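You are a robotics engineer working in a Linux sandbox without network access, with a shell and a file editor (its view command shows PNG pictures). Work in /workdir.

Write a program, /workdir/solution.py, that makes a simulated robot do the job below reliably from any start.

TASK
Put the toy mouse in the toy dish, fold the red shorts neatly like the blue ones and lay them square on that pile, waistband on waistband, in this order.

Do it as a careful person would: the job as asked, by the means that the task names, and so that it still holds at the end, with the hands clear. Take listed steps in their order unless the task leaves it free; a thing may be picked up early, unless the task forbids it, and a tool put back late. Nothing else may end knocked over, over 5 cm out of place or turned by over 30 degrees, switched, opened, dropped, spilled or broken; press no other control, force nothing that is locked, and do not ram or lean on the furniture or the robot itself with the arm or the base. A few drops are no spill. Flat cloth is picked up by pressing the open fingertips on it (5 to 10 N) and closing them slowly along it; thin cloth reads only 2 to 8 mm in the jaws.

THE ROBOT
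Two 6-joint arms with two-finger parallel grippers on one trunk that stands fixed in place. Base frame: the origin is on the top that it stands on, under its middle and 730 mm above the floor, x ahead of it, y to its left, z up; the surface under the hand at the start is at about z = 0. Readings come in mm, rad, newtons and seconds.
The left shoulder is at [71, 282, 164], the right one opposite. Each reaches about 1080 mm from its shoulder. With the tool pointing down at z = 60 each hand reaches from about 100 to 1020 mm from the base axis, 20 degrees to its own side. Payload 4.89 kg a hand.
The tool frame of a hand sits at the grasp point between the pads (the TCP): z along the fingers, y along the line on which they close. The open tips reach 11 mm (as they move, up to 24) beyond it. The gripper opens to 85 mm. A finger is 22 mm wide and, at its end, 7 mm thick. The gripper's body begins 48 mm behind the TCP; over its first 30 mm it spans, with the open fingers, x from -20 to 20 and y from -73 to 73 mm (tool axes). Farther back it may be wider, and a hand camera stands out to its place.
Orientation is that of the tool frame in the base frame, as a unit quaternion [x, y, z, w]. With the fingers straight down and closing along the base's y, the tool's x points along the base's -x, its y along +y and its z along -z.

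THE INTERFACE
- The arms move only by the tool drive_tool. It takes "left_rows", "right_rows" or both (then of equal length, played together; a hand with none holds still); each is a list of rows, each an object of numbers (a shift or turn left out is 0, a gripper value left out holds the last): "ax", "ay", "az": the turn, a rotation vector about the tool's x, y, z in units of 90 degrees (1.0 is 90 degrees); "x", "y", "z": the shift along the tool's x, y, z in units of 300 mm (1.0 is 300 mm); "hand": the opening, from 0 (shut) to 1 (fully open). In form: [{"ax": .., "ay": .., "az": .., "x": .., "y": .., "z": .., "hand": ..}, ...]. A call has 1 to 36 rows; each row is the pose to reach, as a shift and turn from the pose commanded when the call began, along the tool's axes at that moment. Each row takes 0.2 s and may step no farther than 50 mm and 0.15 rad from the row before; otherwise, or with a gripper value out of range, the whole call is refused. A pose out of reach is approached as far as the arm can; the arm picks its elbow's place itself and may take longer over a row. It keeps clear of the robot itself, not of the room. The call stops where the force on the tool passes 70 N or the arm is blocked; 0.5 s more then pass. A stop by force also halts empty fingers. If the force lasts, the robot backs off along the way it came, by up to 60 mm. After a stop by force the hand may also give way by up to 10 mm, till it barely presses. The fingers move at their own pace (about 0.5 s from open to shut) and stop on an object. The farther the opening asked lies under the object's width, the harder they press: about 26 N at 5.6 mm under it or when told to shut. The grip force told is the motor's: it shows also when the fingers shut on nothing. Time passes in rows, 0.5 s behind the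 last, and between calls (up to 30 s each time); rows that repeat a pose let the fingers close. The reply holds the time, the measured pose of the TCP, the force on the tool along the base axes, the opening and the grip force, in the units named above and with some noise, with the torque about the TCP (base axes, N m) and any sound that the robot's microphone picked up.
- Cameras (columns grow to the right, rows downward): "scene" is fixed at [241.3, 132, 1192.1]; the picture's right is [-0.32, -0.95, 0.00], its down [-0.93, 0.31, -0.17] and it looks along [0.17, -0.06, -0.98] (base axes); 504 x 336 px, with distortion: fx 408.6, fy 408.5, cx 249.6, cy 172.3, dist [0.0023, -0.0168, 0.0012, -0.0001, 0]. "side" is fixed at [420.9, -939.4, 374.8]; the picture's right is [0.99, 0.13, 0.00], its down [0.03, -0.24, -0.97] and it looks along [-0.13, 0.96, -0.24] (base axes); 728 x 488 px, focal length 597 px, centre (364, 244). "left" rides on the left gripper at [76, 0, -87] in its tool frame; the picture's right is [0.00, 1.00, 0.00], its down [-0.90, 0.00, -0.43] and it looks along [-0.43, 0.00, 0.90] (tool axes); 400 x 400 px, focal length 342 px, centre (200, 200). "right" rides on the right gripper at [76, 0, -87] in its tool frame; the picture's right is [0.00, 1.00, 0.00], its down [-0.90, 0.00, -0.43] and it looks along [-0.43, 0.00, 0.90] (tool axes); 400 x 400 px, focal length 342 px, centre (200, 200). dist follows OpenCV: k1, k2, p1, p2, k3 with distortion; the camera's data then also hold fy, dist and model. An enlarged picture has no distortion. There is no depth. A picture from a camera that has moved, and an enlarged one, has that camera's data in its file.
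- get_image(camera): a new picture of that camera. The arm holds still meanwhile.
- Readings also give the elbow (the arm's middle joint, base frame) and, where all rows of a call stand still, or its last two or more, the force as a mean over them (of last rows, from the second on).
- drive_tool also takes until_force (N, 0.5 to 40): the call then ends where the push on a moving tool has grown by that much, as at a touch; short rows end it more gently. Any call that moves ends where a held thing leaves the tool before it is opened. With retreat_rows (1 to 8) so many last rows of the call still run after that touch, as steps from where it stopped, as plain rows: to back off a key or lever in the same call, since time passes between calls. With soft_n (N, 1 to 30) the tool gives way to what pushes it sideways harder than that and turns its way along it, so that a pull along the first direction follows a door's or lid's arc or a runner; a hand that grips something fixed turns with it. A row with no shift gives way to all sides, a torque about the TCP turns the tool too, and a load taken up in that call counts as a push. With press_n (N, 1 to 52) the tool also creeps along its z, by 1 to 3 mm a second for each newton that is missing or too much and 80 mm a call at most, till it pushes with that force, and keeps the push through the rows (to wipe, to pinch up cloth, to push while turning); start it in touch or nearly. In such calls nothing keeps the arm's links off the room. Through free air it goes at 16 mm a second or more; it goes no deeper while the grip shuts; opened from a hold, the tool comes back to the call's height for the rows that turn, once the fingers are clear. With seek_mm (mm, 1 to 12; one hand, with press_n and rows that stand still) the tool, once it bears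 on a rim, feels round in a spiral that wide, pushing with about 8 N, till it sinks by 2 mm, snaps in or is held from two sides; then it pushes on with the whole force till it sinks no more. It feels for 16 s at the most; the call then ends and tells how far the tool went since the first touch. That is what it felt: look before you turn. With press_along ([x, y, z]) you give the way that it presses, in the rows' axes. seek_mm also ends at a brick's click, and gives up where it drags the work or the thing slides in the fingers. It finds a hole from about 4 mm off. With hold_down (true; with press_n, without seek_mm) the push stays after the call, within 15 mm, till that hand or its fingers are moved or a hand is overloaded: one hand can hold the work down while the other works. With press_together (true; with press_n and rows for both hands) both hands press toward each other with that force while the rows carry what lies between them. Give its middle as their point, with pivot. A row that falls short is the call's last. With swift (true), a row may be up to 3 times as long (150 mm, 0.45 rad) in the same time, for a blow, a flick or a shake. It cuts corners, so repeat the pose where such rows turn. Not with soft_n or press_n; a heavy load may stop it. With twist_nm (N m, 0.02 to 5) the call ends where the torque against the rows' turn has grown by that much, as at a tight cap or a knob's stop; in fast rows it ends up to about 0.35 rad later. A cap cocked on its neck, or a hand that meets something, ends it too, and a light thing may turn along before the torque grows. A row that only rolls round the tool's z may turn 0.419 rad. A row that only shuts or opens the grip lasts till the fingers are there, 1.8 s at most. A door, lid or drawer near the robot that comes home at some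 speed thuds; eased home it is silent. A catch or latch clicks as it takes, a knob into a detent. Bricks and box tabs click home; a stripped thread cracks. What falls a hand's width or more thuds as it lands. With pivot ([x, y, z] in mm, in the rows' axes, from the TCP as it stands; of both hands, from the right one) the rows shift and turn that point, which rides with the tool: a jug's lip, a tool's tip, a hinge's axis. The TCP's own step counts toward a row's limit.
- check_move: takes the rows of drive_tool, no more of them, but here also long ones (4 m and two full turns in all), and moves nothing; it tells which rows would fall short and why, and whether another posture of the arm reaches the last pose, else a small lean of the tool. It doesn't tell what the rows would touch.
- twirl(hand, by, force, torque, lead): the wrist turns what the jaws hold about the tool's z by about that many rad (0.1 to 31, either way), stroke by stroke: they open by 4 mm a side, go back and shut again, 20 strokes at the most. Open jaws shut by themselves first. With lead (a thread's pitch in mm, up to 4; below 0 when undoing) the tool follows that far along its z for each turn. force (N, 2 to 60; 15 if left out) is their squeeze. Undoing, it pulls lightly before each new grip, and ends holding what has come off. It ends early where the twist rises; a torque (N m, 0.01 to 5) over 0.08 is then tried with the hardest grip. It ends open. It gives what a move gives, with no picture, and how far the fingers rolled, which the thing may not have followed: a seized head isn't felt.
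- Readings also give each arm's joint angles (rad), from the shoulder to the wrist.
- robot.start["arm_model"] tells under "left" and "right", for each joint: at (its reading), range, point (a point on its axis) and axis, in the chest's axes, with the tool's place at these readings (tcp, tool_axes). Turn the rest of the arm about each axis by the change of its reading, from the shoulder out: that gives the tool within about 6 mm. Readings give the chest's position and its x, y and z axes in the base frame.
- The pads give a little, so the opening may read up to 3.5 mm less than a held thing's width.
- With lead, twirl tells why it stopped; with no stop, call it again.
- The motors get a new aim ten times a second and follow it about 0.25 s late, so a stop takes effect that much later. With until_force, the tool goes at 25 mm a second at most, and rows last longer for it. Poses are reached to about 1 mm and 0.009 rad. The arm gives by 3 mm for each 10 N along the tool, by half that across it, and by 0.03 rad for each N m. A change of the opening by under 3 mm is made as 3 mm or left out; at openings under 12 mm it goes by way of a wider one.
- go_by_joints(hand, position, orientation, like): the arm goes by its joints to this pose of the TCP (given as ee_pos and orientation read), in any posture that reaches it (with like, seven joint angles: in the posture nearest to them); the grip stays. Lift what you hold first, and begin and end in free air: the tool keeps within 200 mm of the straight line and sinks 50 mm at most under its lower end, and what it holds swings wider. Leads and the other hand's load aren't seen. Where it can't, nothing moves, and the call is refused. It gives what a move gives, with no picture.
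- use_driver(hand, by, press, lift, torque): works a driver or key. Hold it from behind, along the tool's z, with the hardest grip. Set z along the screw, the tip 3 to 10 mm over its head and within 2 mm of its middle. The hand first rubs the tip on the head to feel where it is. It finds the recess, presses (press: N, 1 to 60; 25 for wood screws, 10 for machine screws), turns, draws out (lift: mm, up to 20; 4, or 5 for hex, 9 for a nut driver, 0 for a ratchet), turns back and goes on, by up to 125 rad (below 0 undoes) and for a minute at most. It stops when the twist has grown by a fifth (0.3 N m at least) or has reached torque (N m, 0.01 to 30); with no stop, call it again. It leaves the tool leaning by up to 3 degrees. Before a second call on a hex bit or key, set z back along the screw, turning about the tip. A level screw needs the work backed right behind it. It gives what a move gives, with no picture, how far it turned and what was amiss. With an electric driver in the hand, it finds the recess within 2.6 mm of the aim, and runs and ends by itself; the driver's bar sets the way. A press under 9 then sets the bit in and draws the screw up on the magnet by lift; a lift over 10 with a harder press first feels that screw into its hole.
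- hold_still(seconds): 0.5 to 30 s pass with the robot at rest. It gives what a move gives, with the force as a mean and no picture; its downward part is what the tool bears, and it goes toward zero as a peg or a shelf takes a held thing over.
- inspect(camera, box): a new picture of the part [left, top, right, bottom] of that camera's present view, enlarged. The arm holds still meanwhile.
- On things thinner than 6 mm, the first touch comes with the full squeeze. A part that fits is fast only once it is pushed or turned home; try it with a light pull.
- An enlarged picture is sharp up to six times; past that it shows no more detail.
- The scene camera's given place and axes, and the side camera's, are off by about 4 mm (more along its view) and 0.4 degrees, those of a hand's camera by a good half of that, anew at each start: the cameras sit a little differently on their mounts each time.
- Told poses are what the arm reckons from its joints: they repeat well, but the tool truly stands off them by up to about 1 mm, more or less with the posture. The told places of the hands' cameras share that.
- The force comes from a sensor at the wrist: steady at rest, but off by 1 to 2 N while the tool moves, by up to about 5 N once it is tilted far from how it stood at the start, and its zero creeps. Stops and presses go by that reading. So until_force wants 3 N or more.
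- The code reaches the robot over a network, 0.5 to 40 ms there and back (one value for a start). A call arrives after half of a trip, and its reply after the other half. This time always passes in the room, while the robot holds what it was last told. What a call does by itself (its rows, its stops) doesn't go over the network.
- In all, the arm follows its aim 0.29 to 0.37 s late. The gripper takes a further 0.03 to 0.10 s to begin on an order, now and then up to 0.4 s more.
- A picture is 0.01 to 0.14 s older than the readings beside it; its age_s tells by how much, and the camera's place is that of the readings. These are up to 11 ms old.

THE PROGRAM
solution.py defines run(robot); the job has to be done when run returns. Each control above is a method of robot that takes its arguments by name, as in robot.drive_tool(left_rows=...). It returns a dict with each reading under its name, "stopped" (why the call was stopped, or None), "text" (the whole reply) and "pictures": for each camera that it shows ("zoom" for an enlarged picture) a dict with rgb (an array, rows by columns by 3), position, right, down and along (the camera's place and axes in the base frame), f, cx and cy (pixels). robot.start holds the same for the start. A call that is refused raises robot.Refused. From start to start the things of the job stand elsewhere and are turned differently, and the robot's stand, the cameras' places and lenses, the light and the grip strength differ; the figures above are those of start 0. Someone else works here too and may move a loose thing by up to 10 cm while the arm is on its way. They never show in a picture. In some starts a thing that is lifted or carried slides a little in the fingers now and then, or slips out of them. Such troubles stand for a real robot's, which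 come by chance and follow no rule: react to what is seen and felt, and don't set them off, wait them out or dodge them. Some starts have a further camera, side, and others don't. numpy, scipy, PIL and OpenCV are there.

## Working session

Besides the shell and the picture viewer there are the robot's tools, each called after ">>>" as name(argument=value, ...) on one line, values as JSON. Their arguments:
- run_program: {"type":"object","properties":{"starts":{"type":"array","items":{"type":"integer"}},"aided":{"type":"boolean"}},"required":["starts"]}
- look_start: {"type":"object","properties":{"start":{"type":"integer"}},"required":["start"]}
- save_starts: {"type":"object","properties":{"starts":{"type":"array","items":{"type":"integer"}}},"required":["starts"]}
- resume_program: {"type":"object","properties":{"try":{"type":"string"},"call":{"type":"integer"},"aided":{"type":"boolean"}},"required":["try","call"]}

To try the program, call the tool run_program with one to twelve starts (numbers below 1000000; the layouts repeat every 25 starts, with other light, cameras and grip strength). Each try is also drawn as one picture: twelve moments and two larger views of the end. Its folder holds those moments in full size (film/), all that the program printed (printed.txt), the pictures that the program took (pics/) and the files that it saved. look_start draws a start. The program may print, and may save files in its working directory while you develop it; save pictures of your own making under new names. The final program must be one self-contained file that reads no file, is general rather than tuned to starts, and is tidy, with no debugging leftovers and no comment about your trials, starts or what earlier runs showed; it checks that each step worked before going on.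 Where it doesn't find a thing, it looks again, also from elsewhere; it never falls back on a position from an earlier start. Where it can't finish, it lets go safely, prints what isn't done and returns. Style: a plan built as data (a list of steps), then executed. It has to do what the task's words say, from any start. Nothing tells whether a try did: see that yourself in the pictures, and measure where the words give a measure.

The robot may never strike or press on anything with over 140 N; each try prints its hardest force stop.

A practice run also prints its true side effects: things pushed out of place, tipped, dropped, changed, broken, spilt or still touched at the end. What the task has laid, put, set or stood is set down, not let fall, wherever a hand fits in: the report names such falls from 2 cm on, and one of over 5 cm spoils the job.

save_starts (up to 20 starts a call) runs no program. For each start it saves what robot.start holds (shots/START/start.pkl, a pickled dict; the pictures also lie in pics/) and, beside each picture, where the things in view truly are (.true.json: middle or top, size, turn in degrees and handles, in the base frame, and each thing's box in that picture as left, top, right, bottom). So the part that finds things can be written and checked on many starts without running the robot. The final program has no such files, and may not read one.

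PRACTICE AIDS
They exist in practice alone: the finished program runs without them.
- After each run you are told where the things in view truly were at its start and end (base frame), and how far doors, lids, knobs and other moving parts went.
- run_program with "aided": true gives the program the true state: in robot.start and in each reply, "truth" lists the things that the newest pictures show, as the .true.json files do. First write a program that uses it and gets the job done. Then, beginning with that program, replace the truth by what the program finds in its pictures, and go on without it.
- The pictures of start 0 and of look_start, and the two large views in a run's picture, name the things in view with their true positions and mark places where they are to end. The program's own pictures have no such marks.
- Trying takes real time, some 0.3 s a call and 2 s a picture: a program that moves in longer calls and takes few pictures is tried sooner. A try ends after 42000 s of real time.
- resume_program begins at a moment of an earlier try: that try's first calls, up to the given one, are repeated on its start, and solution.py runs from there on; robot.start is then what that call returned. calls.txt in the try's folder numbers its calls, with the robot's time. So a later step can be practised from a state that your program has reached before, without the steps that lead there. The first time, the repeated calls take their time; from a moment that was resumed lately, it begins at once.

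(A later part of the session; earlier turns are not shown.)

```bash
cd /workdir && wc -l src/*.py && cat src/a_motion.py src/b_eyes.py
```

```text
  386 src/a_motion.py
  191 src/b_eyes.py
  238 src/c_finding.py
  242 src/d_handling.py
  714 src/e_job.py
 1771 total
"""Put the toy mouse in its dish, then fold the red shorts onto the pile of blue ones.

The shorts are spread by their waistband, lifted by their centre line so that they hang leg on
leg, drawn across the pile until the legs lie on it, and the waist is then turned over onto them.
"""
import contextlib
import enum
import itertools
from typing import Callable, NamedTuple

import cv2
import numpy as np
from scipy.ndimage import gaussian_filter1d, minimum_filter1d
from scipy.optimize import minimize
from scipy.spatial import cKDTree
from scipy.spatial.transform import Rotation


class Trouble(Exception):
    """A step did not work out."""


# ---------------------------------------------------------------------------- geometry
# A hand's pose is [x, y, z, yaw, lean_x, lean_y] in mm and degrees: the place of the shut
# fingertips, the line on which the fingers close, and how they lean out of the vertical.

HANDS = ("left", "right")
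OTHER = {"left": "right", "right": "left"}
BASE = {"left": np.array([60.0, 420.0]), "right": np.array([60.0, -420.0])}
UP = np.array([0.0, 0.0, 1.0])
TIP = 24.0      # the shut fingertips beyond the tool's point
FREE = np.nan   # a lean that is left to the planner


def heading(degrees):
    a = np.radians(degrees)
    return np.stack([np.cos(a), np.sin(a)], -1)


def bearing(v):
    v = np.asarray(v, float)
    return np.degrees(np.arctan2(v[..., 1], v[..., 0]))


def wrap(degrees):
    return (degrees + 180.0) % 360.0 - 180.0


def length(v):
    return np.linalg.norm(v, axis=-1)


def unit(v):
    v = np.asarray(v, float)
    return v / np.maximum(length(v), 1e-9)[..., None]


def dot(a, b):
    return (a * b).sum(-1)


class Frame:
    """Flat axes on the table: 'across' points along yaw, 'along' a quarter turn to its left."""

    def __init__(self, origin, yaw):
        self.origin, self.yaw = np.array(origin, float), float(yaw)
        self.axes = heading(np.array([yaw, yaw + 90.0]))

    def world(self, points):
        return self.origin + np.asarray(points, float) @ self.axes

    def local(self, points):
        return (np.asarray(points, float) - self.origin) @ self.axes.T


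def pose(xy, z, yaw, lean=(FREE, FREE)):
    return np.array([xy[0], xy[1], z, yaw, lean[0], lean[1]], float)


def raised(p, by):
    return p + np.array([0, 0, by, 0, 0, 0.0])


def loosened(p):
    return pose(p, p[2], p[3])


def tool_axes(poses):
    """Rotation matrices of an array of poses."""
    poses = np.atleast_2d(poses)
    c, s = heading(poses[:, 3]).T
    o = np.zeros(len(poses))
    upright = np.stack([np.stack([-s, c, o], 1), np.stack([c, s, o], 1), np.stack([o, o, o - 1], 1)], 2)
    lean = np.radians(np.stack([poses[:, 5], -poses[:, 4], o], 1))
    return Rotation.from_rotvec(lean).as_matrix() @ upright


def pose_of(tcp, axes):
    lean = unit(axes[:2, 2]) * np.degrees(np.arccos(np.clip(-axes[2, 2], -1, 1)))
    upright = Rotation.from_rotvec(np.radians([-lean[1], lean[0], 0.0]))
    tip = tcp + TIP * axes[:, 2]
    return pose(tip, tip[2], bearing(upright.apply(axes[:, 1])), lean)


def tip_shortfall(opening):
    """How far the open fingertips stand back from the shut ones."""
    return np.interp(opening, [0, 20, 40, 60, 75, 85], [0, 0.4, 2, 5.3, 9.3, 13])


# ---------------------------------------------------------------------------- reach and clearance

LINK_RADII = np.array([62, 60, 50, 58, 42, 42, 42, 42, 40, 12, 18, 18], float)
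LINK_ROOM = np.array([46, 46, 66, 66, 66, 48, 44, 44, 38, 38, 38, 38], float)  # wished from the other arm
CAMERA_POST = np.array([[[[0.0, 0.0, 0.0], [0.0, 0.0, 1100.0]]]])
MAX_MISS = 14.0   # mm by which a wished clearance may be missed
MAX_ROLL = 166.0  # range of the last joint
FULL_REACH = 1030.0  # from an arm's base, with the hand leaning out


def posture(hand, poses):
    """The arm's links as segments, its stretch, the wrist's distance from the base, and the last joint."""
    poses = np.atleast_2d(poses)
    axes = tool_axes(poses)
    x, y, z = axes[:, :, 0], axes[:, :, 1], axes[:, :, 2]
    tcp = poses[:, :3] - TIP * z
    side = 1.0 if hand == "left" else -1.0
    foot = np.broadcast_to(np.r_[BASE[hand], 0.0], tcp.shape)
    shoulder = foot + 164 * UP
    wrist3 = tcp - 242 * z
    radius = length((wrist3 - foot)[:, :2])
    swing = bearing(wrist3 - foot) + side * np.degrees(np.arcsin(134 / np.maximum(radius, 140)))
    ahead = np.c_[heading(swing), np.zeros(len(tcp))]
    inward = side * np.cross(ahead, UP)
    last_link = side * unit(np.cross(inward, z))
    wrist2 = wrist3 - 100 * last_link
    wrist1 = wrist2 - 127 * inward
    out, high = dot(wrist1 - shoulder, ahead), (wrist1 - shoulder)[:, 2]
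    stretch = np.hypot(out, high)
    span = np.clip(stretch, 60, 816)
    pitch = np.arctan2(out, high) - np.arccos((425**2 + span**2 - 392**2) / (850 * span))
    elbow = shoulder + 425 * (np.sin(pitch)[:, None] * ahead + np.cos(pitch)[:, None] * UP)
    links = [(foot, shoulder + 20 * UP), (shoulder, shoulder + 150 * inward),
             (shoulder + 138 * inward, elbow + 138 * inward), (elbow + 150 * inward, elbow - 5 * inward),
             (elbow + 7 * inward, wrist1), (wrist1 - 15 * inward, wrist2), (wrist2 - 15 * last_link, wrist3),
             (wrist3 - 15 * z, wrist3 + 120 * z), (wrist3 + 120 * z, tcp - 60 * z), (tcp - 60 * z, tcp + 15 * z),
             (tcp - 87 * z, tcp - 87 * z + 76 * x), (tcp - 50 * z - 55 * y, tcp - 50 * z + 55 * y)]
    roll = np.degrees(np.arctan2(dot(y, last_link), -dot(x, last_link)))
    return np.moveaxis(np.array(links), 2, 0), stretch, radius, roll


def segment_gaps(first, second):
    """Distances between all pairs out of two sets of segments, for each sample."""
    a, u = first[:, :, None, 0], (first[:, :, 1] - first[:, :, 0])[:, :, None]
    c, v = second[:, None, :, 0], (second[:, :, 1] - second[:, :, 0])[:, None]
    w = a - c
    uu, uv, vv, uw, vw = dot(u, u), dot(u, v), dot(v, v), dot(u, w), dot(v, w)
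    s = np.clip((uv * vw - vv * uw) / (uu * vv - uv * uv + 1e-6), 0, 1)
    t = np.clip((uv * s + vw) / vv, 0, 1)
    s = np.clip((uv * t - uw) / uu, 0, 1)
    return length(w + s[..., None] * u - t[..., None] * v)


def misses(poses):
    """By how many mm each wish for reach and clearance is missed; poses is (samples, hand, 6)."""
    missed, arms = [], []
    for i, hand in enumerate(HANDS):
        links, stretch, radius, _ = posture(hand, poses[:, i])
        own = segment_gaps(links[:, 5:], links[:, :3]) - LINK_RADII[5:, None] - LINK_RADII[:3]
        post = segment_gaps(links[:, 2:], CAMERA_POST)[:, :, 0] - LINK_RADII[2:]
        lowest = (links[..., 2].min(2) - LINK_RADII)[:, [5, 7, 8, 10, 11]].min(1)
        missed += [stretch - 795, 215 - radius, 50 - own.min((1, 2)), 50 - post.min(1),
                   np.minimum(poses[:, i, 2], 70) + 10 - lowest, 4 * (length(poses[:, i, 4:]) - 65)]
        arms.append(links)
    between = segment_gaps(*arms) - LINK_RADII[:, None] - LINK_RADII
    short = np.maximum(LINK_ROOM[:, None], LINK_ROOM) - between
    missed += [short[:, :5].max((1, 2)), short[:, 5:, :5].max((1, 2)), short[:, 5:, 5:].max((1, 2))]
    return np.maximum(np.stack(missed, 1), 0)


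def subdivide(keys, shift, turn):
    """Key poses (keys, hand, 6) with poses put between them, and where the keys went."""
    change = np.nan_to_num(np.diff(keys, axis=0))
    need = np.maximum(length(change[..., :3]) / shift, length(change[..., 3:]) / turn).max(1)
    marks = np.r_[0, np.cumsum(np.maximum(np.ceil(need - 1e-6), 1))].astype(int)
    parts = [np.linspace(a, b, n, endpoint=False) for a, b, n in zip(keys, keys[1:], np.diff(marks))]
    dense = np.concatenate(parts + [keys[-1:]])
    dense[marks] = keys
    return dense, marks


class Path:
    """Key poses of both hands, with the free leans made as small and smooth as reach and clearance allow.

    slants maps the (key, hand) of each pinch to the lean wanted there along the line on which the fingers close.
    Underway, the first poses are the present ones, and only what gets worse than in them counts as missed."""

    def __init__(self, keys, slants=None, underway=False):
        poses, self.marks = subdivide(np.array(keys, float), 80.0, 30.0)
        count = len(poses)
        free = np.isnan(poses[:, :, 4:])
        for i, k in itertools.product((0, 1), (4, 5)):
            known = np.flatnonzero(~free[:, i, k - 4])
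            poses[:, i, k] = np.interp(np.arange(count), known, poses[known, i, k]) if len(known) else 0.0
        outward = poses[:, :, :2] - [BASE[hand] for hand in HANDS]  # near its base, a hand begins by leaning toward it
        excess = dot(poses[:, :, 4:], unit(outward)) - (length(outward) - 230) / 4.5
        poses[:, :, 4:] -= free * np.maximum(excess, 0)[..., None] * unit(outward)
        closing, slant = np.zeros((count, 2, 2)), np.zeros((count, 2))
        for (key, hand), value in (slants or {}).items():
            at = self.marks[key], HANDS.index(hand)
            closing[at], slant[at] = heading(poses[at][3]), value
        upright = 0.02 + 0.6 * length(closing)[..., None]
        nudges = np.zeros((5, 1, 2, 6))
        for j in range(4):
            nudges[j + 1, 0, j // 2, 4 + j % 2] = 0.2

        def cost(values):
            lean = poses[:, :, 4:]
            lean[free] = values
            missed = (misses((poses + nudges).reshape(-1, 2, 6)) ** 2).sum(1).reshape(5, count)
            change, askew = np.diff(lean, axis=0), dot(lean, closing) - slant
            slope = ((missed[1:] - missed[0]) / 0.2).T.reshape(count, 2, 2)
            slope += 2 * upright * lean + 8 * askew[..., None] * closing
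            slope[1:] += 0.5 * change
            slope[:-1] -= 0.5 * change
            total = missed[0].sum() + (upright * lean**2).sum() + 0.25 * (change**2).sum() + 4 * (askew**2).sum()
            return total, slope[free]

        values = poses[:, :, 4:][free]
        if len(values):
            values = minimize(cost, values, jac=True, method="L-BFGS-B", options={"maxfun": 70, "ftol": 1e-3}).x
        self.cost = cost(values)[0]
        self.poses, self.keys = poses, poses[self.marks]
        missed = misses(poses)
        self.miss = np.where(missed > missed[0] + 6, missed, 0).max() if underway else missed.max()
        for i, hand in enumerate(HANDS):
            roll = np.unwrap(posture(hand, poses[:, i])[3], period=360)
            self.miss = max(self.miss, 3 * (np.abs(roll).max() - MAX_ROLL))
        self.cost += 10 * self.miss**2


def path_from(here, ways):
    """The path from the hands' poses through each one's way (a list of poses); a hand without one stays."""
    count = max(len(way) for way in ways.values())
    return Path(np.stack([[here[hand]] + list(ways.get(hand, [here[hand]] * count)) for hand in HANDS], 1), underway=True)


# ---------------------------------------------------------------------------- the arms

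class Arms:
    """Drives the hands through poses and keeps the latest readings."""

    TRAVEL_HEIGHT = 190.0

    def __init__(self, robot):
        self.robot = robot
        self.readings = dict(robot.start)
        self.aim = {hand: self.measured(hand) for hand in HANDS}
        self.trail = []  # the poses that the hands went through since the last grip

    def note(self, reply):
        self.readings.update(reply)
        return reply

    def begin_trail(self):
        self.trail = [np.array([self.aim[hand] for hand in HANDS])]

    def measured(self, hand):
        axes = Rotation.from_quat(self.readings[hand + "_orientation"]).as_matrix()
        return pose_of(np.array(self.readings[hand + "_ee_pos"], float), axes)

    def force(self, hand):
        return np.array(self.readings[hand + "_ft_force"], float)

    def opening(self, hand):
        return self.readings[hand + "_opening"]

    def squeezes(self, hand):
        return self.readings[hand + "_grasp_force"] > 6

    def astray(self, hand):
        now, aim = self.measured(hand), self.aim[hand]
        return length(now[:3] - aim[:3]) > 16 or np.abs(tool_axes(now) - tool_axes(aim)).max() > 0.12

    def nearest(self, poses):
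        """Which of the poses (samples, hand, 6) the hands are nearest to."""
        return np.argmin(length(poses[..., :3] - [self.measured(hand)[:3] for hand in HANDS]).sum(1))

    def resync(self, hand):
        now = self.measured(hand)
        now[3] = self.aim[hand][3] + wrap(now[3] - self.aim[hand][3])
        self.aim[hand] = now

    def play(self, rows, openings=None, **options):
        """Run through rows of poses (hand: poses), with openings (hand: mm, one or one a row)."""
        count = len(next(iter(rows.values())))
        feeling = "press_n" in options or "until_force" in options
        for first in range(0, count, 36):
            call = {}
            for hand, poses in rows.items():
                part = np.asarray(poses)[first:first + 36]
                axes = tool_axes(self.aim[hand])[0]
                turned = axes.T @ tool_axes(part)
                shifts = (part[:, :3] - self.aim[hand][:3]) @ axes + TIP * (UP - turned[:, :, 2])
                turns = Rotation.from_matrix(turned).as_rotvec()
                call[hand + "_rows"] = [dict(zip(("x", "y", "z", "ax", "ay", "az"), map(float, values)))
                                        for values in np.c_[shifts / 300, turns / (np.pi / 2)]]
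                if hand in (openings or {}):
                    for row, width in zip(call[hand + "_rows"], np.broadcast_to(openings[hand], count)[first:]):
                        row["hand"] = float(np.clip(width / 85, 0, 1))
            try:
                reply = self.note(self.robot.drive_tool(**call, **options))
            except self.robot.Refused as refusal:
                raise Trouble("a move was refused (%s)" % refusal) from refusal
            passed = np.stack([np.broadcast_to(rows.get(hand, self.aim[hand]), (count, 6)) for hand in HANDS], 1)[first:first + 36]
            self.aim = dict(zip(HANDS, passed[-1].copy()))
            self.trail += list(passed[:self.nearest(passed) + 1])
            short = reply["stopped"] or any(self.astray(hand) for hand in rows)
            if feeling or short:
                for hand in rows:
                    self.resync(hand)
            if short and not feeling:
                raise Trouble("a move ended short (%s)" % (reply["stopped"] or "out of reach"))
            if reply["stopped"]:
                break
        return reply

    def follow(self, poses, openings=None, step=42.0, **options):
        """Run through poses (samples, hand, 6), the first being the present one, at so many mm a row."""
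        poses = np.array(poses)
        poses[0] = [self.aim[hand] for hand in HANDS]
        swift = step > 45
        dense = subdivide(poses, step, 18.0 if swift else 7.0)[0][1:]
        rows = {hand: dense[:, i] for i, hand in enumerate(HANDS)
                if np.abs(dense[:, i] - self.aim[hand]).max() > 0.01 or hand in (openings or {})}
        if swift:
            options["swift"] = True
        return self.play(rows, openings, **options) if rows else None

    def clear_path(self, ways):
        path = path_from(self.aim, ways)
        if path.miss > MAX_MISS:
            raise Trouble("no clear way for the arms")
        return path

    def move(self, ways, openings=None, step=42.0, **options):
        return self.follow(self.clear_path(ways).poses, openings, step, **options)

    def grip(self, openings):
        return self.play({hand: [self.aim[hand]] for hand in openings}, openings)

    def sweep(self, hand, here, goal, bend):
        """A way to the goal that goes up, round the arm's base and down, and keeps the last joint in range."""
        goal = np.array(goal)
        ends = np.array([here[:2], goal[:2]]) - BASE[hand]
        swing = wrap(np.diff(bearing(ends))[0])
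        turn = swing + posture(hand, here)[3][0] - posture(hand, np.nan_to_num(goal))[3][0]
        goal[3] = here[3] + turn + wrap(goal[3] - here[3] - turn)
        heights = np.maximum([here[2], goal[2]], self.TRAVEL_HEIGHT)
        way = []
        for s in np.linspace(0, 1, 7):
            radius = np.interp(s, [0, 1], length(ends)) + bend * np.sin(np.pi * s)
            way.append(pose(BASE[hand] + radius * heading(bearing(ends[0]) + s * swing),
                            np.interp(s, [0, 1], heights), here[3] + s * (goal[3] - here[3])))
        return [raised(here, min(40.0, heights[0] - here[2]))] + way + [goal]

    def travel(self, goals, openings=None, step=85.0, bends=(0.0, -120.0, 120.0)):
        """Take the hands to their goals through free air: together if they can, else in turn or by way of their rests."""
        apart = [{hand: goals[hand]} for hand in goals]
        rests = [{hand: self.rest(hand)} for hand in HANDS]
        routes = [[goals], apart, apart[::-1], [rests[0], goals], [rests[1], goals], rests + apart, rests[::-1] + apart[::-1]]
        for route, bend in itertools.product(routes, bends):
            here, paths = dict(self.aim), []
            for leg in route:
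                paths.append(path_from(here, {hand: self.sweep(hand, here[hand], goal, bend) for hand, goal in leg.items()}))
                here = dict(zip(HANDS, paths[-1].keys[-1]))
                if paths[-1].miss > MAX_MISS:
                    break
            else:
                return self.follow(np.concatenate([paths[0].poses] + [path.poses[1:] for path in paths[1:]]), openings, step)
        raise Trouble("no clear way for the arms")

    @staticmethod
    def rest(hand):
        """A pose out to the hand's own side, clear of the work."""
        side = 1.0 if hand == "left" else -1.0
        return pose(BASE[hand] + 430 * heading(side * 30.0), 360.0, 90 + side * 45.0, (0.0, 0.0))


# ---------------------------------------------------------------------------- looking

CAMERA_AT = np.array([76.0, 0.0, -87.0])  # a hand's camera in its tool frame
CAMERA_AXES = np.array([[0.0, 1.0, 0.0], [-0.903, 0.0, -0.43], [-0.43, 0.0, 0.903]])  # right, down, along
WOOD = np.array([1.28, 1.0, 0.67])  # the table's red, green and blue, in parts of its green
FOREGROUND = np.array([250.0, 50.0])  # just ahead of the robot, on the table that it stands on


def project(picture, points):
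    """Pixel positions of points in a picture, and their depths."""
    d = np.asarray(points, float) - picture["position"]
    depth = np.maximum(d @ np.asarray(picture["along"]), 1.0)
    x, y = d @ np.asarray(picture["right"]) / depth, d @ np.asarray(picture["down"]) / depth
    if picture.get("dist") is not None:
        k1, k2, p1, p2, k3 = picture["dist"]
        r = np.minimum(x * x + y * y, 1.5)
        bulge = 1 + k1 * r + k2 * r**2 + k3 * r**3
        x, y = x * bulge + 2 * p1 * x * y + p2 * (r + 2 * x * x), y * bulge + p1 * (r + 2 * y * y) + 2 * p2 * x * y
    fy = picture.get("fy") or picture["f"]
    return np.stack([picture["cx"] + picture["f"] * x, picture["cy"] + fy * y], -1) - 0.5, depth


def viewpoints(hand, target, height):
    """Poses from which the hand's camera looks at the target, and how far each is from straight above it."""
    outward = unit(target - BASE[hand])
    poses, offsets = [], []
    for shift, drop, turn in itertools.product((0, -90, 90, -180, -300, -420), (0, 70), range(0, 360, 20)):
        eye = np.r_[target + shift * outward, height - drop]
        along = unit(np.r_[target, 0.0] - eye)
        right = unit(np.cross(np.r_[heading(turn), 0.0], along))
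        axes = np.stack([right, np.cross(along, right), along], 1) @ CAMERA_AXES
        poses.append(pose_of(eye - axes @ CAMERA_AT, axes))
        offsets.append(abs(shift) + drop)
    return np.array(poses), np.array(offsets)


class Eyes:
    """Takes pictures, frees them of their colour cast and marks in each what the arms hide."""

    def __init__(self, arms):
        self.arms = arms
        self.gains = {}

    def balance(self):
        """Find each camera's colour cast from how the table's wood looks in it."""
        for camera in HANDS + ("scene",):
            if camera == "scene":
                self.arms.travel({hand: Arms.rest(hand) for hand in HANDS})
            picture = self.picture(camera) if camera == "scene" else self.look(FOREGROUND, 520.0, (camera,))
            self.gains[camera] = WOOD / TopView([picture], Frame(FOREGROUND, 0), 230, 0.0, 5.0).commonest_tint()

    def developed(self, picture, camera):
        rgb = picture["rgb"] * self.gains.get(camera, 1.0)
        rgb = np.where(picture["rgb"] < 250, rgb, np.maximum(rgb, WOOD * rgb[..., 1:2]))  # overexposed: at least as on wood
        return dict(picture, rgb=np.uint8(np.minimum(rgb, 255)), camera=camera, hidden=self.hidden(picture, camera))

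    def picture(self, camera):
        return self.developed(self.arms.note(self.arms.robot.get_image(camera=camera))["pictures"][camera], camera)

    def enlarged(self, picture, target, half):
        """A sharper picture of the table round the target, from where the given one was just taken."""
        corners = [(*(target + half * np.array(d)), 0.0) for d in ((1, 0), (0, 1), (-1, 0), (0, -1))]
        pixels = project(picture, corners)[0]
        centre, size = pixels.mean(0), length(pixels - pixels.mean(0)).max()
        box = np.clip([centre - size, centre + size], 0, picture["hidden"].shape[::-1]).astype(int).ravel().tolist()
        reply = self.arms.note(self.arms.robot.inspect(camera=picture["camera"], box=box))
        return self.developed(reply["pictures"]["zoom"], picture["camera"])

    def hidden(self, picture, camera):
        mask = np.zeros(picture["rgb"].shape[:2], np.uint8)
        for hand in HANDS:
            now = self.arms.measured(hand)
            parts = list(zip(posture(hand, now)[0][0], LINK_RADII + 8))
            if hand == camera:
                _, y, z = tool_axes(now)[0].T
                gap = self.arms.opening(hand) / 2
                parts = parts[:5] + [(now[:3] + np.array([s * (gap + 6) * y - 14 * z, s * (gap + 12) * y - 64 * z]), 16)
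                                     for s in (-1, 1)]
            for (a, b), radius in parts:
                pixels, depths = project(picture, np.linspace(a, b, int(length(b - a) / radius * 3) + 2))
                for (u, v), depth in zip(pixels, depths):
                    if depth > 40 and max(abs(u), abs(v)) < 5000:
                        cv2.circle(mask, (int(u), int(v)), int(picture["f"] * radius / depth), 1, -1)
        return mask

    def look(self, target, height, hands=HANDS, opening=85.0):
        """A picture of the target from above, by whichever hand gets the better view; the other one rests."""
        arms, choices = self.arms, []
        for hand in hands:
            poses, offsets = viewpoints(hand, np.asarray(target, float), height)
            both = np.stack([poses if h == hand else np.tile(arms.rest(h), (len(poses), 1)) for h in HANDS], 1)
            roll = posture(hand, poses)[3]
            cost = (offsets + 0.25 * np.abs(roll - posture(hand, arms.aim[hand])[3])
                    + 0.1 * length(poses[:, :3] - arms.aim[hand][:3])
                    + 50 * misses(both).max(1) + 50 * np.maximum(np.abs(roll) - 150, 0))
            choices += [(cost[k], hand, poses[k]) for k in np.argsort(cost)[:3]]
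        for _, hand, goal in sorted(choices, key=lambda choice: choice[0]):
            try:
                arms.travel({hand: goal, OTHER[hand]: arms.rest(OTHER[hand])}, {hand: opening})
            except Trouble:
                continue
            arms.grip({hand: opening})
            return self.picture(hand)
        raise Trouble("no view of the table at %s" % np.round(target))


class TopView:
    """Pictures laid flat on the table, in the axes of a frame: columns go across, rows along.

    Later pictures fill in what earlier ones do not show; height is a number or a function of the place."""

    def __init__(self, pictures, frame, half, height, grain=1.5):
        self.frame, self.grain = frame, grain
        ticks = np.arange(-half, half, grain)
        self.low = ticks[0]
        self.ground = frame.world(np.stack(np.meshgrid(ticks, ticks), -1))
        shape = self.ground.shape[:2]
        points = np.dstack([self.ground, height(self.ground) if callable(height) else np.full(shape, height)])
        self.rgb, self.seen = np.zeros(shape + (3,), np.float32), np.zeros(shape, bool)
        for picture in pictures:
            pixels = project(picture, points)[0].astype(np.float32)
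            shown = cv2.remap(1 - picture["hidden"], pixels, None, cv2.INTER_NEAREST) > 0
            colours = cv2.remap(picture["rgb"], pixels, None, cv2.INTER_LINEAR, borderMode=cv2.BORDER_REPLICATE)
            self.rgb[~self.seen] = colours[~self.seen] / 255
            self.seen |= shown
        hue, self.saturation, self.value = cv2.split(cv2.cvtColor(cv2.GaussianBlur(self.rgb, (0, 0), 0.7), cv2.COLOR_RGB2HSV))
        self.hue = (hue + 45) % 360 - 45

    def world(self, pixels):
        return self.frame.world(self.low + np.asarray(pixels, float) * self.grain)

    def pixels(self, points):
        return (self.frame.local(points) - self.low) / self.grain

    def filled(self, polygon):
        mask = np.zeros(self.seen.shape, np.uint8)
        return cv2.fillPoly(mask, [np.round(self.pixels(polygon) * 8).astype(np.int32)], 1, shift=3) > 0

    def commonest_tint(self):
        """The colour of most that is seen, in parts of its green."""
        colours = self.rgb[self.seen & (self.rgb.max(-1) < 0.98) & (self.rgb.min(-1) > 0.05)]
        tints = np.log(colours / colours[:, 1:2])
        tint = np.median(tints, 0)
        for _ in range(3):
            tint = np.median(tints[np.argsort(length(tints - tint))[:len(tints) // 2]], 0)
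        return np.exp(tint)

    def coloured(self, hues, saturation):
        return self.seen & (self.hue > hues[0]) & (self.hue < hues[1]) & (self.saturation > saturation) & (self.value > 0.06)

    def red(self):
        return self.coloured((-22, 15), 0.27)

    def blue(self):
        return self.coloured((165, 234), 0.1)

    def purple(self):
        return self.coloured((238, 305), 0.2)

    def foreign(self):
        """What is neither wood, glare, the shorts nor the dish."""
        return self.seen & (self.value < 0.85) & ~self.coloured((-22, 70), 0.12)

    def warmth(self):
        """How far blue falls short of green: more on the wood than on the floor."""
        _, green, blue = cv2.split(cv2.GaussianBlur(self.rgb, (0, 0), 1.0))
        return (green - blue) / (green + 0.02)

    def yellow(self):
        red, green, blue = cv2.split(np.log(cv2.GaussianBlur(self.rgb, (0, 0), 0.8) + 0.02))
        yellowness, wood = 2 * green - red - blue, self.coloured((20, 40), 0.35)
        return self.coloured((32, 70), 0.25) & (yellowness > 0.2 + (np.median(yellowness[wood]) if wood.any() else 0.1))

    def patches(self, mask, least, bridge=3.0):
        """The outlines (world points) of the mask's patches of at least so many mm2, the largest first."""
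        size = 2 * int(bridge / self.grain / 2) + 1
        mask = cv2.morphologyEx(mask.astype(np.uint8), cv2.MORPH_CLOSE, np.ones((size, size), np.uint8))
        mask = cv2.morphologyEx(mask, cv2.MORPH_OPEN, np.ones((2, 2), np.uint8), anchor=(0, 0))
        contours = cv2.findContours(mask, cv2.RETR_EXTERNAL, cv2.CHAIN_APPROX_NONE)[0]
        contours = sorted(contours, key=cv2.contourArea, reverse=True)
        return [self.world(c[::-1, 0]) for c in contours if cv2.contourArea(c) * self.grain**2 >= least]

    def cut_off(self, outline):
        """The points at which the outline only ends because nothing more is seen."""
        unseen = cv2.dilate(np.pad(~self.seen, 1, constant_values=True).astype(np.uint8), np.ones((7, 7), np.uint8))[1:-1, 1:-1]
        return outline[self.sample(unseen, outline[None])[0] > 0]

    def sample(self, layer, points):
        return cv2.remap(layer, self.pixels(points).astype(np.float32), None, cv2.INTER_LINEAR)
```

```bash
cd /workdir && cat src/c_finding.py
```

```text
# ---------------------------------------------------------------------------- finding things
# Outlines are arrays of table points that run anticlockwise.

# The folded shorts, across from the centre fold and along from the cross fold to the waistband.
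FOLDED = np.array([(6, 9), (274, 0), (288, 25), (309, 170), (290, 201), (212, 202), (199, 271), (5, 273)], float)
# The shorts leg on leg, across from the centre fold and along from the waistband to the hems.
HALVED = np.array([(0, 0), (190, 0), (238, 110), (278, 266), (310, 450), (35, 460), (10, 269), (0, 250)], float)
# The spread shorts, across from the hems to the waistband's middle, and along the waistband.
SPREAD = np.array([(15, -186), (15, 186), (-115, 236), (-251, 256), (-447, 256), (-447, -256), (-251, -256), (-115, -236)], float)
PILE_HEIGHT = 32.0
DISH_HEIGHT = 30.0
MOUSE_HEIGHT = 26.0
BAND_WIDTH = 35.0


def area(outline):
    return cv2.contourArea(np.float32(outline))


def middle(outline):
    m = cv2.moments(np.float32(outline))
    return np.array([m["m10"], m["m01"]]) / m["m00"]


def hull(points):
    return cv2.convexHull(np.float32(points))[:, 0].astype(float)


def depth_in(outline, points):
    """How far the points lie inside the outline's hull; outside it is below zero."""
    corners = hull(outline)
    inward = heading(bearing(np.roll(corners, -1, 0) - corners) + 90)
    return (np.asarray(points, float) @ inward.T - dot(corners, inward)).min(-1)


def depth_at(outline, point):
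    """How far a point lies inside the outline itself."""
    return cv2.pointPolygonTest(np.float32(outline), tuple(map(float, point)), True)


def evenly(outline, step):
    closed = np.vstack([outline, outline[:1]])
    run = np.r_[0, np.cumsum(length(np.diff(closed, axis=0)))]
    return np.stack([np.interp(np.arange(0, run[-1], step), run, c) for c in closed.T], 1)


def smooth(outline, blur=3.0):
    """The outline without its pixel steps, with a point each millimetre."""
    return evenly(gaussian_filter1d(evenly(outline, 1.0), blur, axis=0, mode="wrap"), 1.0)


def farthest(outline, yaw):
    return outline[np.argmax(outline @ heading(yaw))]


def box_of(outline):
    """The frame in the middle of the outline's smallest box, with 'across' on its long side, and the box's size."""
    centre, size, yaw = cv2.minAreaRect(np.float32(outline))
    return Frame(centre, yaw if size[0] >= size[1] else yaw + 90), np.array(sorted(size, reverse=True))


class Match(NamedTuple):
    """How a pattern lies best on an outline: its frame, their mean distance, and how far the outline strays out and in."""
    frame: Frame
    gap: float
    outward: float
    inward: float


def fit(pattern, points, frame):
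    """Slide the pattern from a frame onto points of its outline."""
    dense = evenly(pattern, 1.5)
    tree = cKDTree(dense)
    for _ in range(40):
        gaps, nearest = tree.query(frame.local(points))
        weights = 1 / (1 + (gaps / (4 + np.median(gaps))) ** 2)
        a, b = (np.average(p, 0, weights) for p in (dense[nearest], points))
        spread = (weights[:, None] * (dense[nearest] - a)).T @ (points - b)
        yaw = bearing((spread[0, 0] + spread[1, 1], spread[0, 1] - spread[1, 0]))
        frame = Frame(b - Frame((0, 0), yaw).world(a), yaw)
    depths = np.array([depth_at(pattern, point) for point in frame.local(points)])
    return Match(frame, np.abs(depths).mean(), -depths.min(), depths.max())


def match(pattern, outline, yaws, points=None):
    """Lay the pattern on the outline, or on the given points of it, starting from each of the yaws."""
    points = evenly(outline, 6.0) if points is None else points
    frames = [Frame(Frame(middle(outline), yaw).world(-middle(pattern)), yaw) for yaw in yaws]
    return min((fit(pattern, points, frame) for frame in frames), key=lambda found: found.gap)


def bare_edge(view, outlines):
    """Points of the outlines where they end in plain sight, and not at the red shorts."""
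    covered = cv2.dilate((view.red() | ~view.seen).astype(np.uint8), np.ones((13, 13), np.uint8))
    points = np.vstack([evenly(outline, 5.0) for outline in outlines])
    return points[view.sample(covered, points[None])[0] == 0]


def pile_frame(view, outline):
    """The frame of the pile with this outline, or None if what shows of it has not the shape of folded shorts."""
    points = bare_edge(view, [outline])
    if len(points) < 0.55 * len(evenly(outline, 5.0)):
        return None
    found = match(FOLDED, outline, box_of(outline)[0].yaw + np.arange(0, 360, 90), points)
    return found.frame if found.gap < 6.5 else None


def followed_pile(view, frame):
    """The pile's frame, moved if what shows of its edge beside the red shorts has plainly shifted."""
    known = frame.world(FOLDED)
    patches = [patch for patch in view.patches(view.blue(), 1000) if depth_in(known, patch).min() > -50]
    if patches and len(points := bare_edge(view, patches)) > 55:
        found = fit(FOLDED, points, frame)
        if found.gap < 3.5 and length(found.frame.world(FOLDED) - known).mean() > 9:
            return found.frame
    return frame


def mouse_frame(outline):
    """The frame in the middle of the mouse's body, with 'across' from head to tail."""
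    m = cv2.moments(np.float32(outline))
    return Frame(middle(outline), bearing((m["mu20"] - m["mu02"], 2 * m["mu11"])) / 2)


def table_points(view, known):
    """The rim of the bare wood that the view shows in and round a part of it (a mask) that is mostly table."""
    warmth = cv2.medianBlur(view.warmth(), 5)
    woodlike = view.coloured((16, 50), 0.15)
    if (woodlike & known).sum() * view.grain**2 < 10000:
        return np.empty((0, 2))
    glare = view.seen & (view.value > max(0.9, np.median(view.value[woodlike & known]) + 0.12))
    wood = woodlike & (warmth > np.median(warmth[woodlike & known]) - 0.07) | glare
    wood = cv2.morphologyEx(wood.astype(np.uint8), cv2.MORPH_OPEN, np.ones((3, 3), np.uint8), iterations=int(12 / view.grain))
    patches = [patch for patch in view.patches(wood, 8000) if (view.filled(patch) & known).any()]
    return hull(np.vstack(patches)) if patches else np.empty((0, 2))


def angles_of(outline, reach):
    """The inside angle at each point of a smooth outline, between the points so far before and after it."""
    return (bearing(np.roll(outline, reach, 0) - outline) - bearing(np.roll(outline, -reach, 0) - outline)) % 360


def seam_strength(view, corner, edge, side):
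    """How plainly the waistband's seam shows beside a corner: as a thin dark line in even cloth, parallel to the edge."""
    shade, strength = np.log(view.value + 0.03), 0.0
    across, along = np.meshgrid(np.arange(6.0, 52.0), np.arange(5.0, 19.0))
    for skew in (-0.2, -0.1, 0.0, 0.1, 0.2):
        rows = view.sample(shade, corner + (across + skew * (along - 11))[..., None] * side + along[..., None] * edge)
        profile = np.median(rows, 0)
        for k in np.flatnonzero(np.abs(across[0] - BAND_WIDTH) < 8.5):
            depth = np.percentile(np.minimum(rows[:, k - 5], rows[:, k + 5]) - rows[:, k], 30)
            uneven = np.abs(rows[:, :k - 5] - np.median(rows[:, :k - 5])).mean() + abs(profile[k - 7] - profile[k + 7]) / 2
            strength = max(strength, min(depth, 0.28 - depth) / (uneven + 0.03))
    return strength


class Corner(NamedTuple):
    """An end of the waistband, with unit vectors along the band and from it into the cloth."""
    point: np.ndarray
    edge: np.ndarray
    inward: np.ndarray


def waist_corners(view, outline):
    """Up to two waist corners that face each other: right angles of the outline with the band's seam across one side."""
    angles, bends, found = angles_of(outline, 24), angles_of(outline, 10), []
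    for k in np.flatnonzero((angles == minimum_filter1d(angles, 48, mode="wrap")) & (angles < 125)):
        for way in (1, -1):
            run = (k + way * np.arange(-40, 41)) % len(outline)
            edge, side = unit(outline[run[70]] - outline[run[46]]), unit(outline[run[10]] - outline[run[34]])
            square = np.exp(-((abs(wrap(bearing(edge) - bearing(side))) - 90) / 40) ** 2)
            strength = square * seam_strength(view, outline[k], edge, side)
            if strength > 0.6 and bends[run[:40]].max() < 210:
                found.append((strength, Corner(outline[k], edge, unit(side - dot(side, edge) * edge))))
    choices = [(min(strength, 3.0) / 10, [corner]) for strength, corner in found]
    for (first, a), (second, b) in itertools.combinations(found, 2):
        line = b.point - a.point
        facing = (1 + dot(a.edge, unit(line))) * (1 - dot(b.edge, unit(line))) / 4
        if 120 < length(line) < 400:
            choices.append((facing * np.sqrt(first * second), [a, b]))
    return max(choices, key=lambda choice: choice[0])[1] if choices else []


def edge_corners(outline, yaw, least):
    """The ends of the outline's edge toward yaw as waist corners, the left one first; none unless its length suits the band."""
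    ends = np.array([farthest(outline, yaw + turn) for turn in (38, -38)])
    line = ends[1] - ends[0]
    corners = [Corner(point, side * unit(line), heading(bearing(line) - 90)) for point, side in zip(ends, (1, -1))]
    return corners if least < length(line) < 420 else []


def leg_tips(outline):
    """The farthest corners on both sides of the outline's deepest notch; none unless that is as deep as a crotch."""
    depths = depth_in(outline, outline)
    crotch = np.argmax(depths)
    scores = length(outline - outline[crotch]) * (angles_of(outline, 24) < 130)
    runs = [(crotch + way * np.arange(480)) % len(outline) for way in (1, -1)]
    return [outline[run[np.argmax(scores[run])]] for run in runs] if depths[crotch] > 85 else []


class Marks(NamedTuple):
    """Points of spread shorts; the frame lies at the waistband's middle, with 'across' from the hems to the waist."""
    frame: Frame
    corners: list
    hems: np.ndarray  # the inner hem corners in that frame, the left one first
    gap: float        # the outline's mean distance from that of smoothly spread shorts


def spread_marks(outline, yaw):
    """The marks of the shorts with this outline, or None if they do not lie spread with the waist roughly toward yaw."""
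    found = match(SPREAD, hull(outline), [yaw - 25, yaw + 25])
    corners = edge_corners(outline, found.frame.yaw, 280)
    if not corners or found.gap > 28 or area(outline) < 0.7 * area(SPREAD) or abs(wrap(found.frame.yaw - yaw)) > 55:
        return None
    frame = Frame((corners[0].point + corners[1].point) / 2, bearing(-corners[0].inward))
    across, along = frame.local(outline).T
    sides = [along[(np.abs(across + 45) < 25) & (side * along > 0)].mean() for side in (1, -1)]
    frame = Frame(frame.world((np.median(across[(np.abs(along) < 25) & (across > -200)]), np.mean(sides))), frame.yaw)
    local = frame.local(outline)
    crotch = np.argmax(np.where((np.abs(local[:, 1]) < 70) & (local[:, 0] < -150), local[:, 0], -np.inf))
    runs = [local[(crotch - side * np.arange(300)) % len(local)] for side in (1, -1)]
    hems = np.array([run[np.argmax(run @ (-1.0, -side))] for run, side in zip(runs, (1, -1))])
    return Marks(frame, corners, hems, found.gap)


def creased_share(view, polygon):
    """The share of a patch of cloth that shows creases or the edges of layers."""
    shade = cv2.GaussianBlur(np.log(view.value + 0.03), (0, 0), 2.0 / view.grain)
    return (np.hypot(*np.gradient(shade, view.grain))[view.filled(polygon)] > 0.02).mean()


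def has_moved(view, outline):
    """Whether bare wood shows well inside the outline that a thing had."""
    size = 2 * int(20 / view.grain) + 1
    inside = cv2.erode(view.filled(outline).astype(np.uint8), np.ones((size, size), np.uint8)) > 0
    return (inside & view.coloured((19, 50), 0.15)).sum() * view.grain**2 > 1500
```

```bash
cd /workdir && cat src/d_handling.py
```

```text
# ---------------------------------------------------------------------------- handling cloth

HOLDING = (1.3, 24.0)  # what shut jaws read with something in them


class Grip(NamedTuple):
    """Where a hand pinches cloth. At an edge it slants and drifts inward, so that a finger gets under it."""
    spot: np.ndarray
    height: float
    yaw: float
    opening: float = 42.0
    slant: float = 0.0
    drift: float = 0.0
    reads: tuple = HOLDING      # what the jaws read on a sound hold
    deeper: tuple = (0.0, 0.0)  # the step into the cloth after a pinch that caught too little

    def closed(self):
        """The hand's pose once its jaws have shut."""
        return pose(self.spot + self.drift * self.opening * heading(self.yaw), self.height, self.yaw)


def edge_grip(point, height, inward, bite, reads=HOLDING):
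    return Grip(point + heading(inward) * (bite - 14) / 2, height, inward, bite + 14, 12.0, 0.4, reads, 8 * heading(inward))


def touching(p, opening):
    """The pose in which the fingertips, so far open, stand round p's place and just touch its height."""
    x, y, z = tool_axes(p)[0].T
    return raised(p, 11 * abs(x[2]) + (opening / 2 + 7) * abs(y[2])) + np.r_[z * tip_shortfall(opening), 0, 0, 0]


def carry_path(grips, ways):
    """The best path down to the grips (keys 0 and 1), up (key 2) and on through the ways; the jaws may face either way."""
    count, paths = 3 + max(len(way) for way in ways.values()), []
    for flips in itertools.product((0.0, 180.0), repeat=len(grips)):
        keys, slants = {hand: np.tile(Arms.rest(hand), (count, 1)) for hand in HANDS}, {}
        for (hand, grip), flip in zip(grips.items(), flips):
            down = pose(grip.spot, grip.height, grip.yaw)
            keys[hand] = np.array([raised(down, 110), down, raised(down, 25)] + list(ways[hand])) + [0, 0, 0, flip, 0, 0]
            slants[1, hand] = -grip.slant if flip else grip.slant
        paths.append(Path(np.stack([keys[hand] for hand in HANDS], 1), slants))
    return min(paths, key=lambda path: path.cost)


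def best_hand(grip, way):
    """The hand that is better placed for a grip and the way on from it, and its path."""
    return min(((hand, carry_path({hand: grip}, {hand: way})) for hand in HANDS), key=lambda choice: choice[1].cost)


class Pincher:
    """Pinches cloth up, carries it and lets it go."""

    PRESS = 7.0

    def __init__(self, arms):
        self.arms = arms

    def holds(self, hand, reads=HOLDING):
        return reads[0] < self.arms.opening(hand) < reads[1]

    def take(self, grips, path, glance):
        """Go to the grips and pinch them, anew where the jaws read amiss; gives how often each hand had to.

        glance(hand) comes before the first touch."""
        if path.miss > MAX_MISS:
            raise Trouble("the arms cannot make that move with the shorts")
        self.arms.travel(dict(zip(HANDS, path.keys[0])), {hand: grip.opening for hand, grip in grips.items()})
        posed = dict(zip(HANDS, self.counted(path.keys[1:2])[0]))
        self.approach(grips, posed)
        for hand in grips:
            glance(hand)
        self.pinch(grips, posed)
        repeats = {hand: self.pinch_anew(hand, grip, posed[hand]) for hand, grip in grips.items()}
        self.check(grips)
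        return repeats

    def pinch_anew(self, hand, grip, posed):
        """Until the hold is sound: deeper where it was too thin, a little to one side where it was too thick."""
        arms = self.arms
        for repeats, side in enumerate((5.0, -5.0)):
            if self.holds(hand, grip.reads):
                return repeats
            shift = side * heading(grip.yaw)
            if arms.opening(hand) <= grip.reads[0]:
                posed, shift = posed + np.r_[grip.deeper, 0, 0, 0, 0], (0.0, 0.0)
                grip = grip._replace(opening=min(grip.opening + 2 * dot(grip.deeper, heading(grip.yaw)), 80.0))
            arms.move({hand: [raised(arms.aim[hand], -17)]})
            arms.grip({hand: grip.opening})
            arms.move({hand: [raised(arms.aim[hand], 30)]})
            again = {hand: grip}, {hand: posed + np.r_[shift, 0, 0, 0, 0]}
            self.approach(*again)
            self.pinch(*again)
        return 2

    def counted(self, poses):
        """The poses with their yaws shifted by whole turns to begin where the hands are."""
        poses = np.array(poses)
        poses[:, :, 3] += 360 * np.round(([self.arms.aim[hand][3] for hand in HANDS] - poses[0, :, 3]) / 360)
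        return poses

    def approach(self, grips, posed):
        near = {hand: raised(touching(posed[hand], grip.opening), 4) for hand, grip in grips.items()}
        path = self.arms.clear_path({hand: [loosened(raised(near[hand], 40)), near[hand]] for hand in grips})
        self.arms.follow(path.poses[:path.marks[1] + 1], {hand: grip.opening for hand, grip in grips.items()}, step=36.0)
        self.arms.follow(path.poses[path.marks[1]:], step=8.0, until_force=14.0)

    def pinch(self, grips, posed):
        """Press the open fingertips on the cloth, close them along it and lift."""
        arms, wide = self.arms, {hand: grip.opening for hand, grip in grips.items()}

        def drifted(hand, shut):
            return np.r_[heading(grips[hand].yaw) * grips[hand].drift * shut, 0, 0, 0, 0]

        def closed_to(hand, opening):
            return touching(posed[hand], opening) - touching(posed[hand], wide[hand]) + drifted(hand, wide[hand] - opening)

        for _ in range(4):
            arms.play({hand: [arms.aim[hand]] * 2 for hand in grips}, wide, press_n=self.PRESS)
            if all(arms.force(hand)[2] > 4.5 for hand in grips):
                break
        else:
            raise Trouble("the fingertips met nothing to pinch")
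        count = int(np.ceil((max(wide.values()) - 17) / 7))
        closing = {hand: np.linspace(wide[hand], 17, count + 1)[1:] for hand in grips}
        arms.play({hand: [arms.aim[hand] + closed_to(hand, opening) for opening in closing[hand]] for hand in grips},
                  closing, press_n=self.PRESS)
        arms.begin_trail()
        arms.play({hand: [raised(arms.aim[hand] + drifted(hand, shut), z) for shut, z in ((5, 2.5), (10, 5), (15, 9), (20, 25))]
                   for hand in grips}, dict.fromkeys(grips, 0.0))

    def check(self, hands):
        for hand in hands:
            if not self.holds(hand):
                raise Trouble("the %s hand has no hold of the shorts" % hand)

    def carry(self, path, first, last, held, step=42.0):
        """Follow the path from one of its keys to another."""
        self.arms.follow(self.counted(path.poses[path.marks[first]:path.marks[last] + 1]), step=step)
        self.check(held)

    def tauten(self, lay):
        """Draw the hands apart, step by step, until the cloth between them pulls; gives their distance."""
        arms = self.arms
        line = arms.aim["left"][:2] - arms.aim["right"][:2]
        span, apart = length(line), np.r_[unit(line) / 2, 0, 0, 0, 0]

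        def pull():
            return dot(arms.force("right") - arms.force("left"), apart[:3])

        def widen(by, **options):
            arms.move({"left": [loosened(arms.aim["left"] + by * apart)], "right": [loosened(arms.aim["right"] - by * apart)]},
                      **options)
            return length(arms.aim["left"][:2] - arms.aim["right"][:2])

        slack = pull()
        if span < lay.taut - 45:
            span = widen(lay.taut - 35 - span, until_force=2 * lay.pull)
        while pull() - slack < lay.pull and span < lay.taut + 60:
            span = widen(5.0 if pull() - slack > lay.pull / 2 else 11.0)
            self.check(HANDS)
        return span

    def hang_and_lay(self, frame, lay, surface):
        """With both hands holding: lift the cloth, draw it taut, lay it down and let go; gives their distance."""
        span = length(self.arms.aim["left"][:2] - self.arms.aim["right"][:2]) + 4
        self.arms.move(lifting(self.arms.aim, frame, lay))
        self.check(HANDS)
        if lay.pull:
            span = self.tauten(lay)
        self.arms.move(laying(self.arms.aim, frame, lay, span, surface))
        self.check(HANDS)
        self.release(HANDS)
        return span

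    def release(self, hands, away=(0.0, 0.0), opening=32.0):
        """Open the jaws and draw them up out of the cloth."""
        arms = self.arms
        arms.grip(dict.fromkeys(hands, opening))
        shift = np.r_[away, 70, 0, 0, 0]
        arms.move({hand: [arms.aim[hand] + 0.2 * shift, loosened(arms.aim[hand] + shift)] for hand in hands}, step=30.0)

    def put_back(self):
        """Take what the hands still hold back the way it came, and let it go."""
        arms, back = self.arms, np.array(self.arms.trail[::-1])
        if len(back) and any(self.holds(hand) and arms.squeezes(hand) for hand in HANDS):
            above = back.copy()
            above[..., 2] = np.maximum(back[..., 2], back[-1, :, 2] + 40)
            with contextlib.suppress(Trouble):
                arms.follow(above, step=35.0)
            with contextlib.suppress(Trouble):
                arms.follow(np.vstack([above[arms.nearest(above):], back[-1:]]), step=8.0, until_force=6.0)
        for _ in range(2):
            with contextlib.suppress(Trouble):
                return self.release(HANDS, opening=46.0)


class Lay(NamedTuple):
    """How cloth that hangs between the hands is drawn down onto the table along a frame's 'across'."""
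    taut: float    # their distance once the cloth is taut, about
    pull: float    # the force that tells so, or 0 where it was taut as it lay
    share: float   # how much of that distance lies to the left of the frame's origin
    course: list   # across, and height
    reach: float = 0.0  # how far the cloth comes to lie to each side, where that is more than spread shorts do


def lifting(holding, frame, lay):
    """Ways from the hands' poses that lift cloth until it hangs, turned part of the way to the frame."""
    left, right = holding["left"][:2], holding["right"][:2]
    centre, yaw, span = (left + right) / 2, bearing(left - right), length(left - right)
    shift, turn = frame.world((lay.course[0][0], 0.0)) - centre, wrap(frame.yaw + 90 - yaw)
    ways = {hand: [] for hand in HANDS}
    for up, on in ((0.2, 0.0), (0.85, 0.1), (1.0, 0.25)):
        for hand, side in zip(HANDS, (0.5, -0.5)):
            spot = centre + on * shift + side * max(span - 10, 180) * heading(yaw + on * turn)
            askew = wrap(2 * (yaw + 90 - holding[hand][3])) / 2
            ways[hand].append(pose(spot, up * lay.course[0][1], holding[hand][3] + askew + on * turn))
    return ways


def laying(hanging, frame, lay, span, surface):
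    """Ways from the hands' poses with the cloth hanging between them, through the lay's course."""
    line = hanging["left"][:2] - hanging["right"][:2]
    turn, ways = wrap(frame.yaw + 90 - bearing(line)), {}
    for hand, share in zip(HANDS, (lay.share, lay.share - 1)):
        spots = frame.world([(across, share * span) for across, _ in lay.course])
        ways[hand] = [pose(spot, max(z, surface(spot, 30.0) + (z + 3 * lay.course[-1][1]) / 4), hanging[hand][3] + turn)
                      for spot, (_, z) in zip(spots, lay.course)]
    centre, goal = (hanging["left"] + hanging["right"]) / 2, (ways["left"][0] + ways["right"][0]) / 2
    detour = np.clip(length((goal - centre)[:2]) - 400, 0, 300) * np.array([0.6, 0.0, 0.25])  # round the bases, over the dish
    for s in (0.75, 0.5, 0.25, 0.0):
        at = (centre + s * (goal - centre))[:3] + np.sin(np.pi * s) * detour
        for hand, side in zip(HANDS, (0.5, -0.5)):
            ways[hand].insert(0, pose(at[:2] + side * span * heading(bearing(line) + s * turn), at[2], hanging[hand][3] + s * turn))
    return ways


def hanging_path(grips, frame, lay, surface):
    up = lifting({hand: grip.closed() for hand, grip in grips.items()}, frame, lay)
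    down = laying({hand: up[hand][-1] for hand in HANDS}, frame, lay, lay.taut, surface)
    return carry_path(grips, {hand: up[hand] + down[hand] for hand in HANDS})
```

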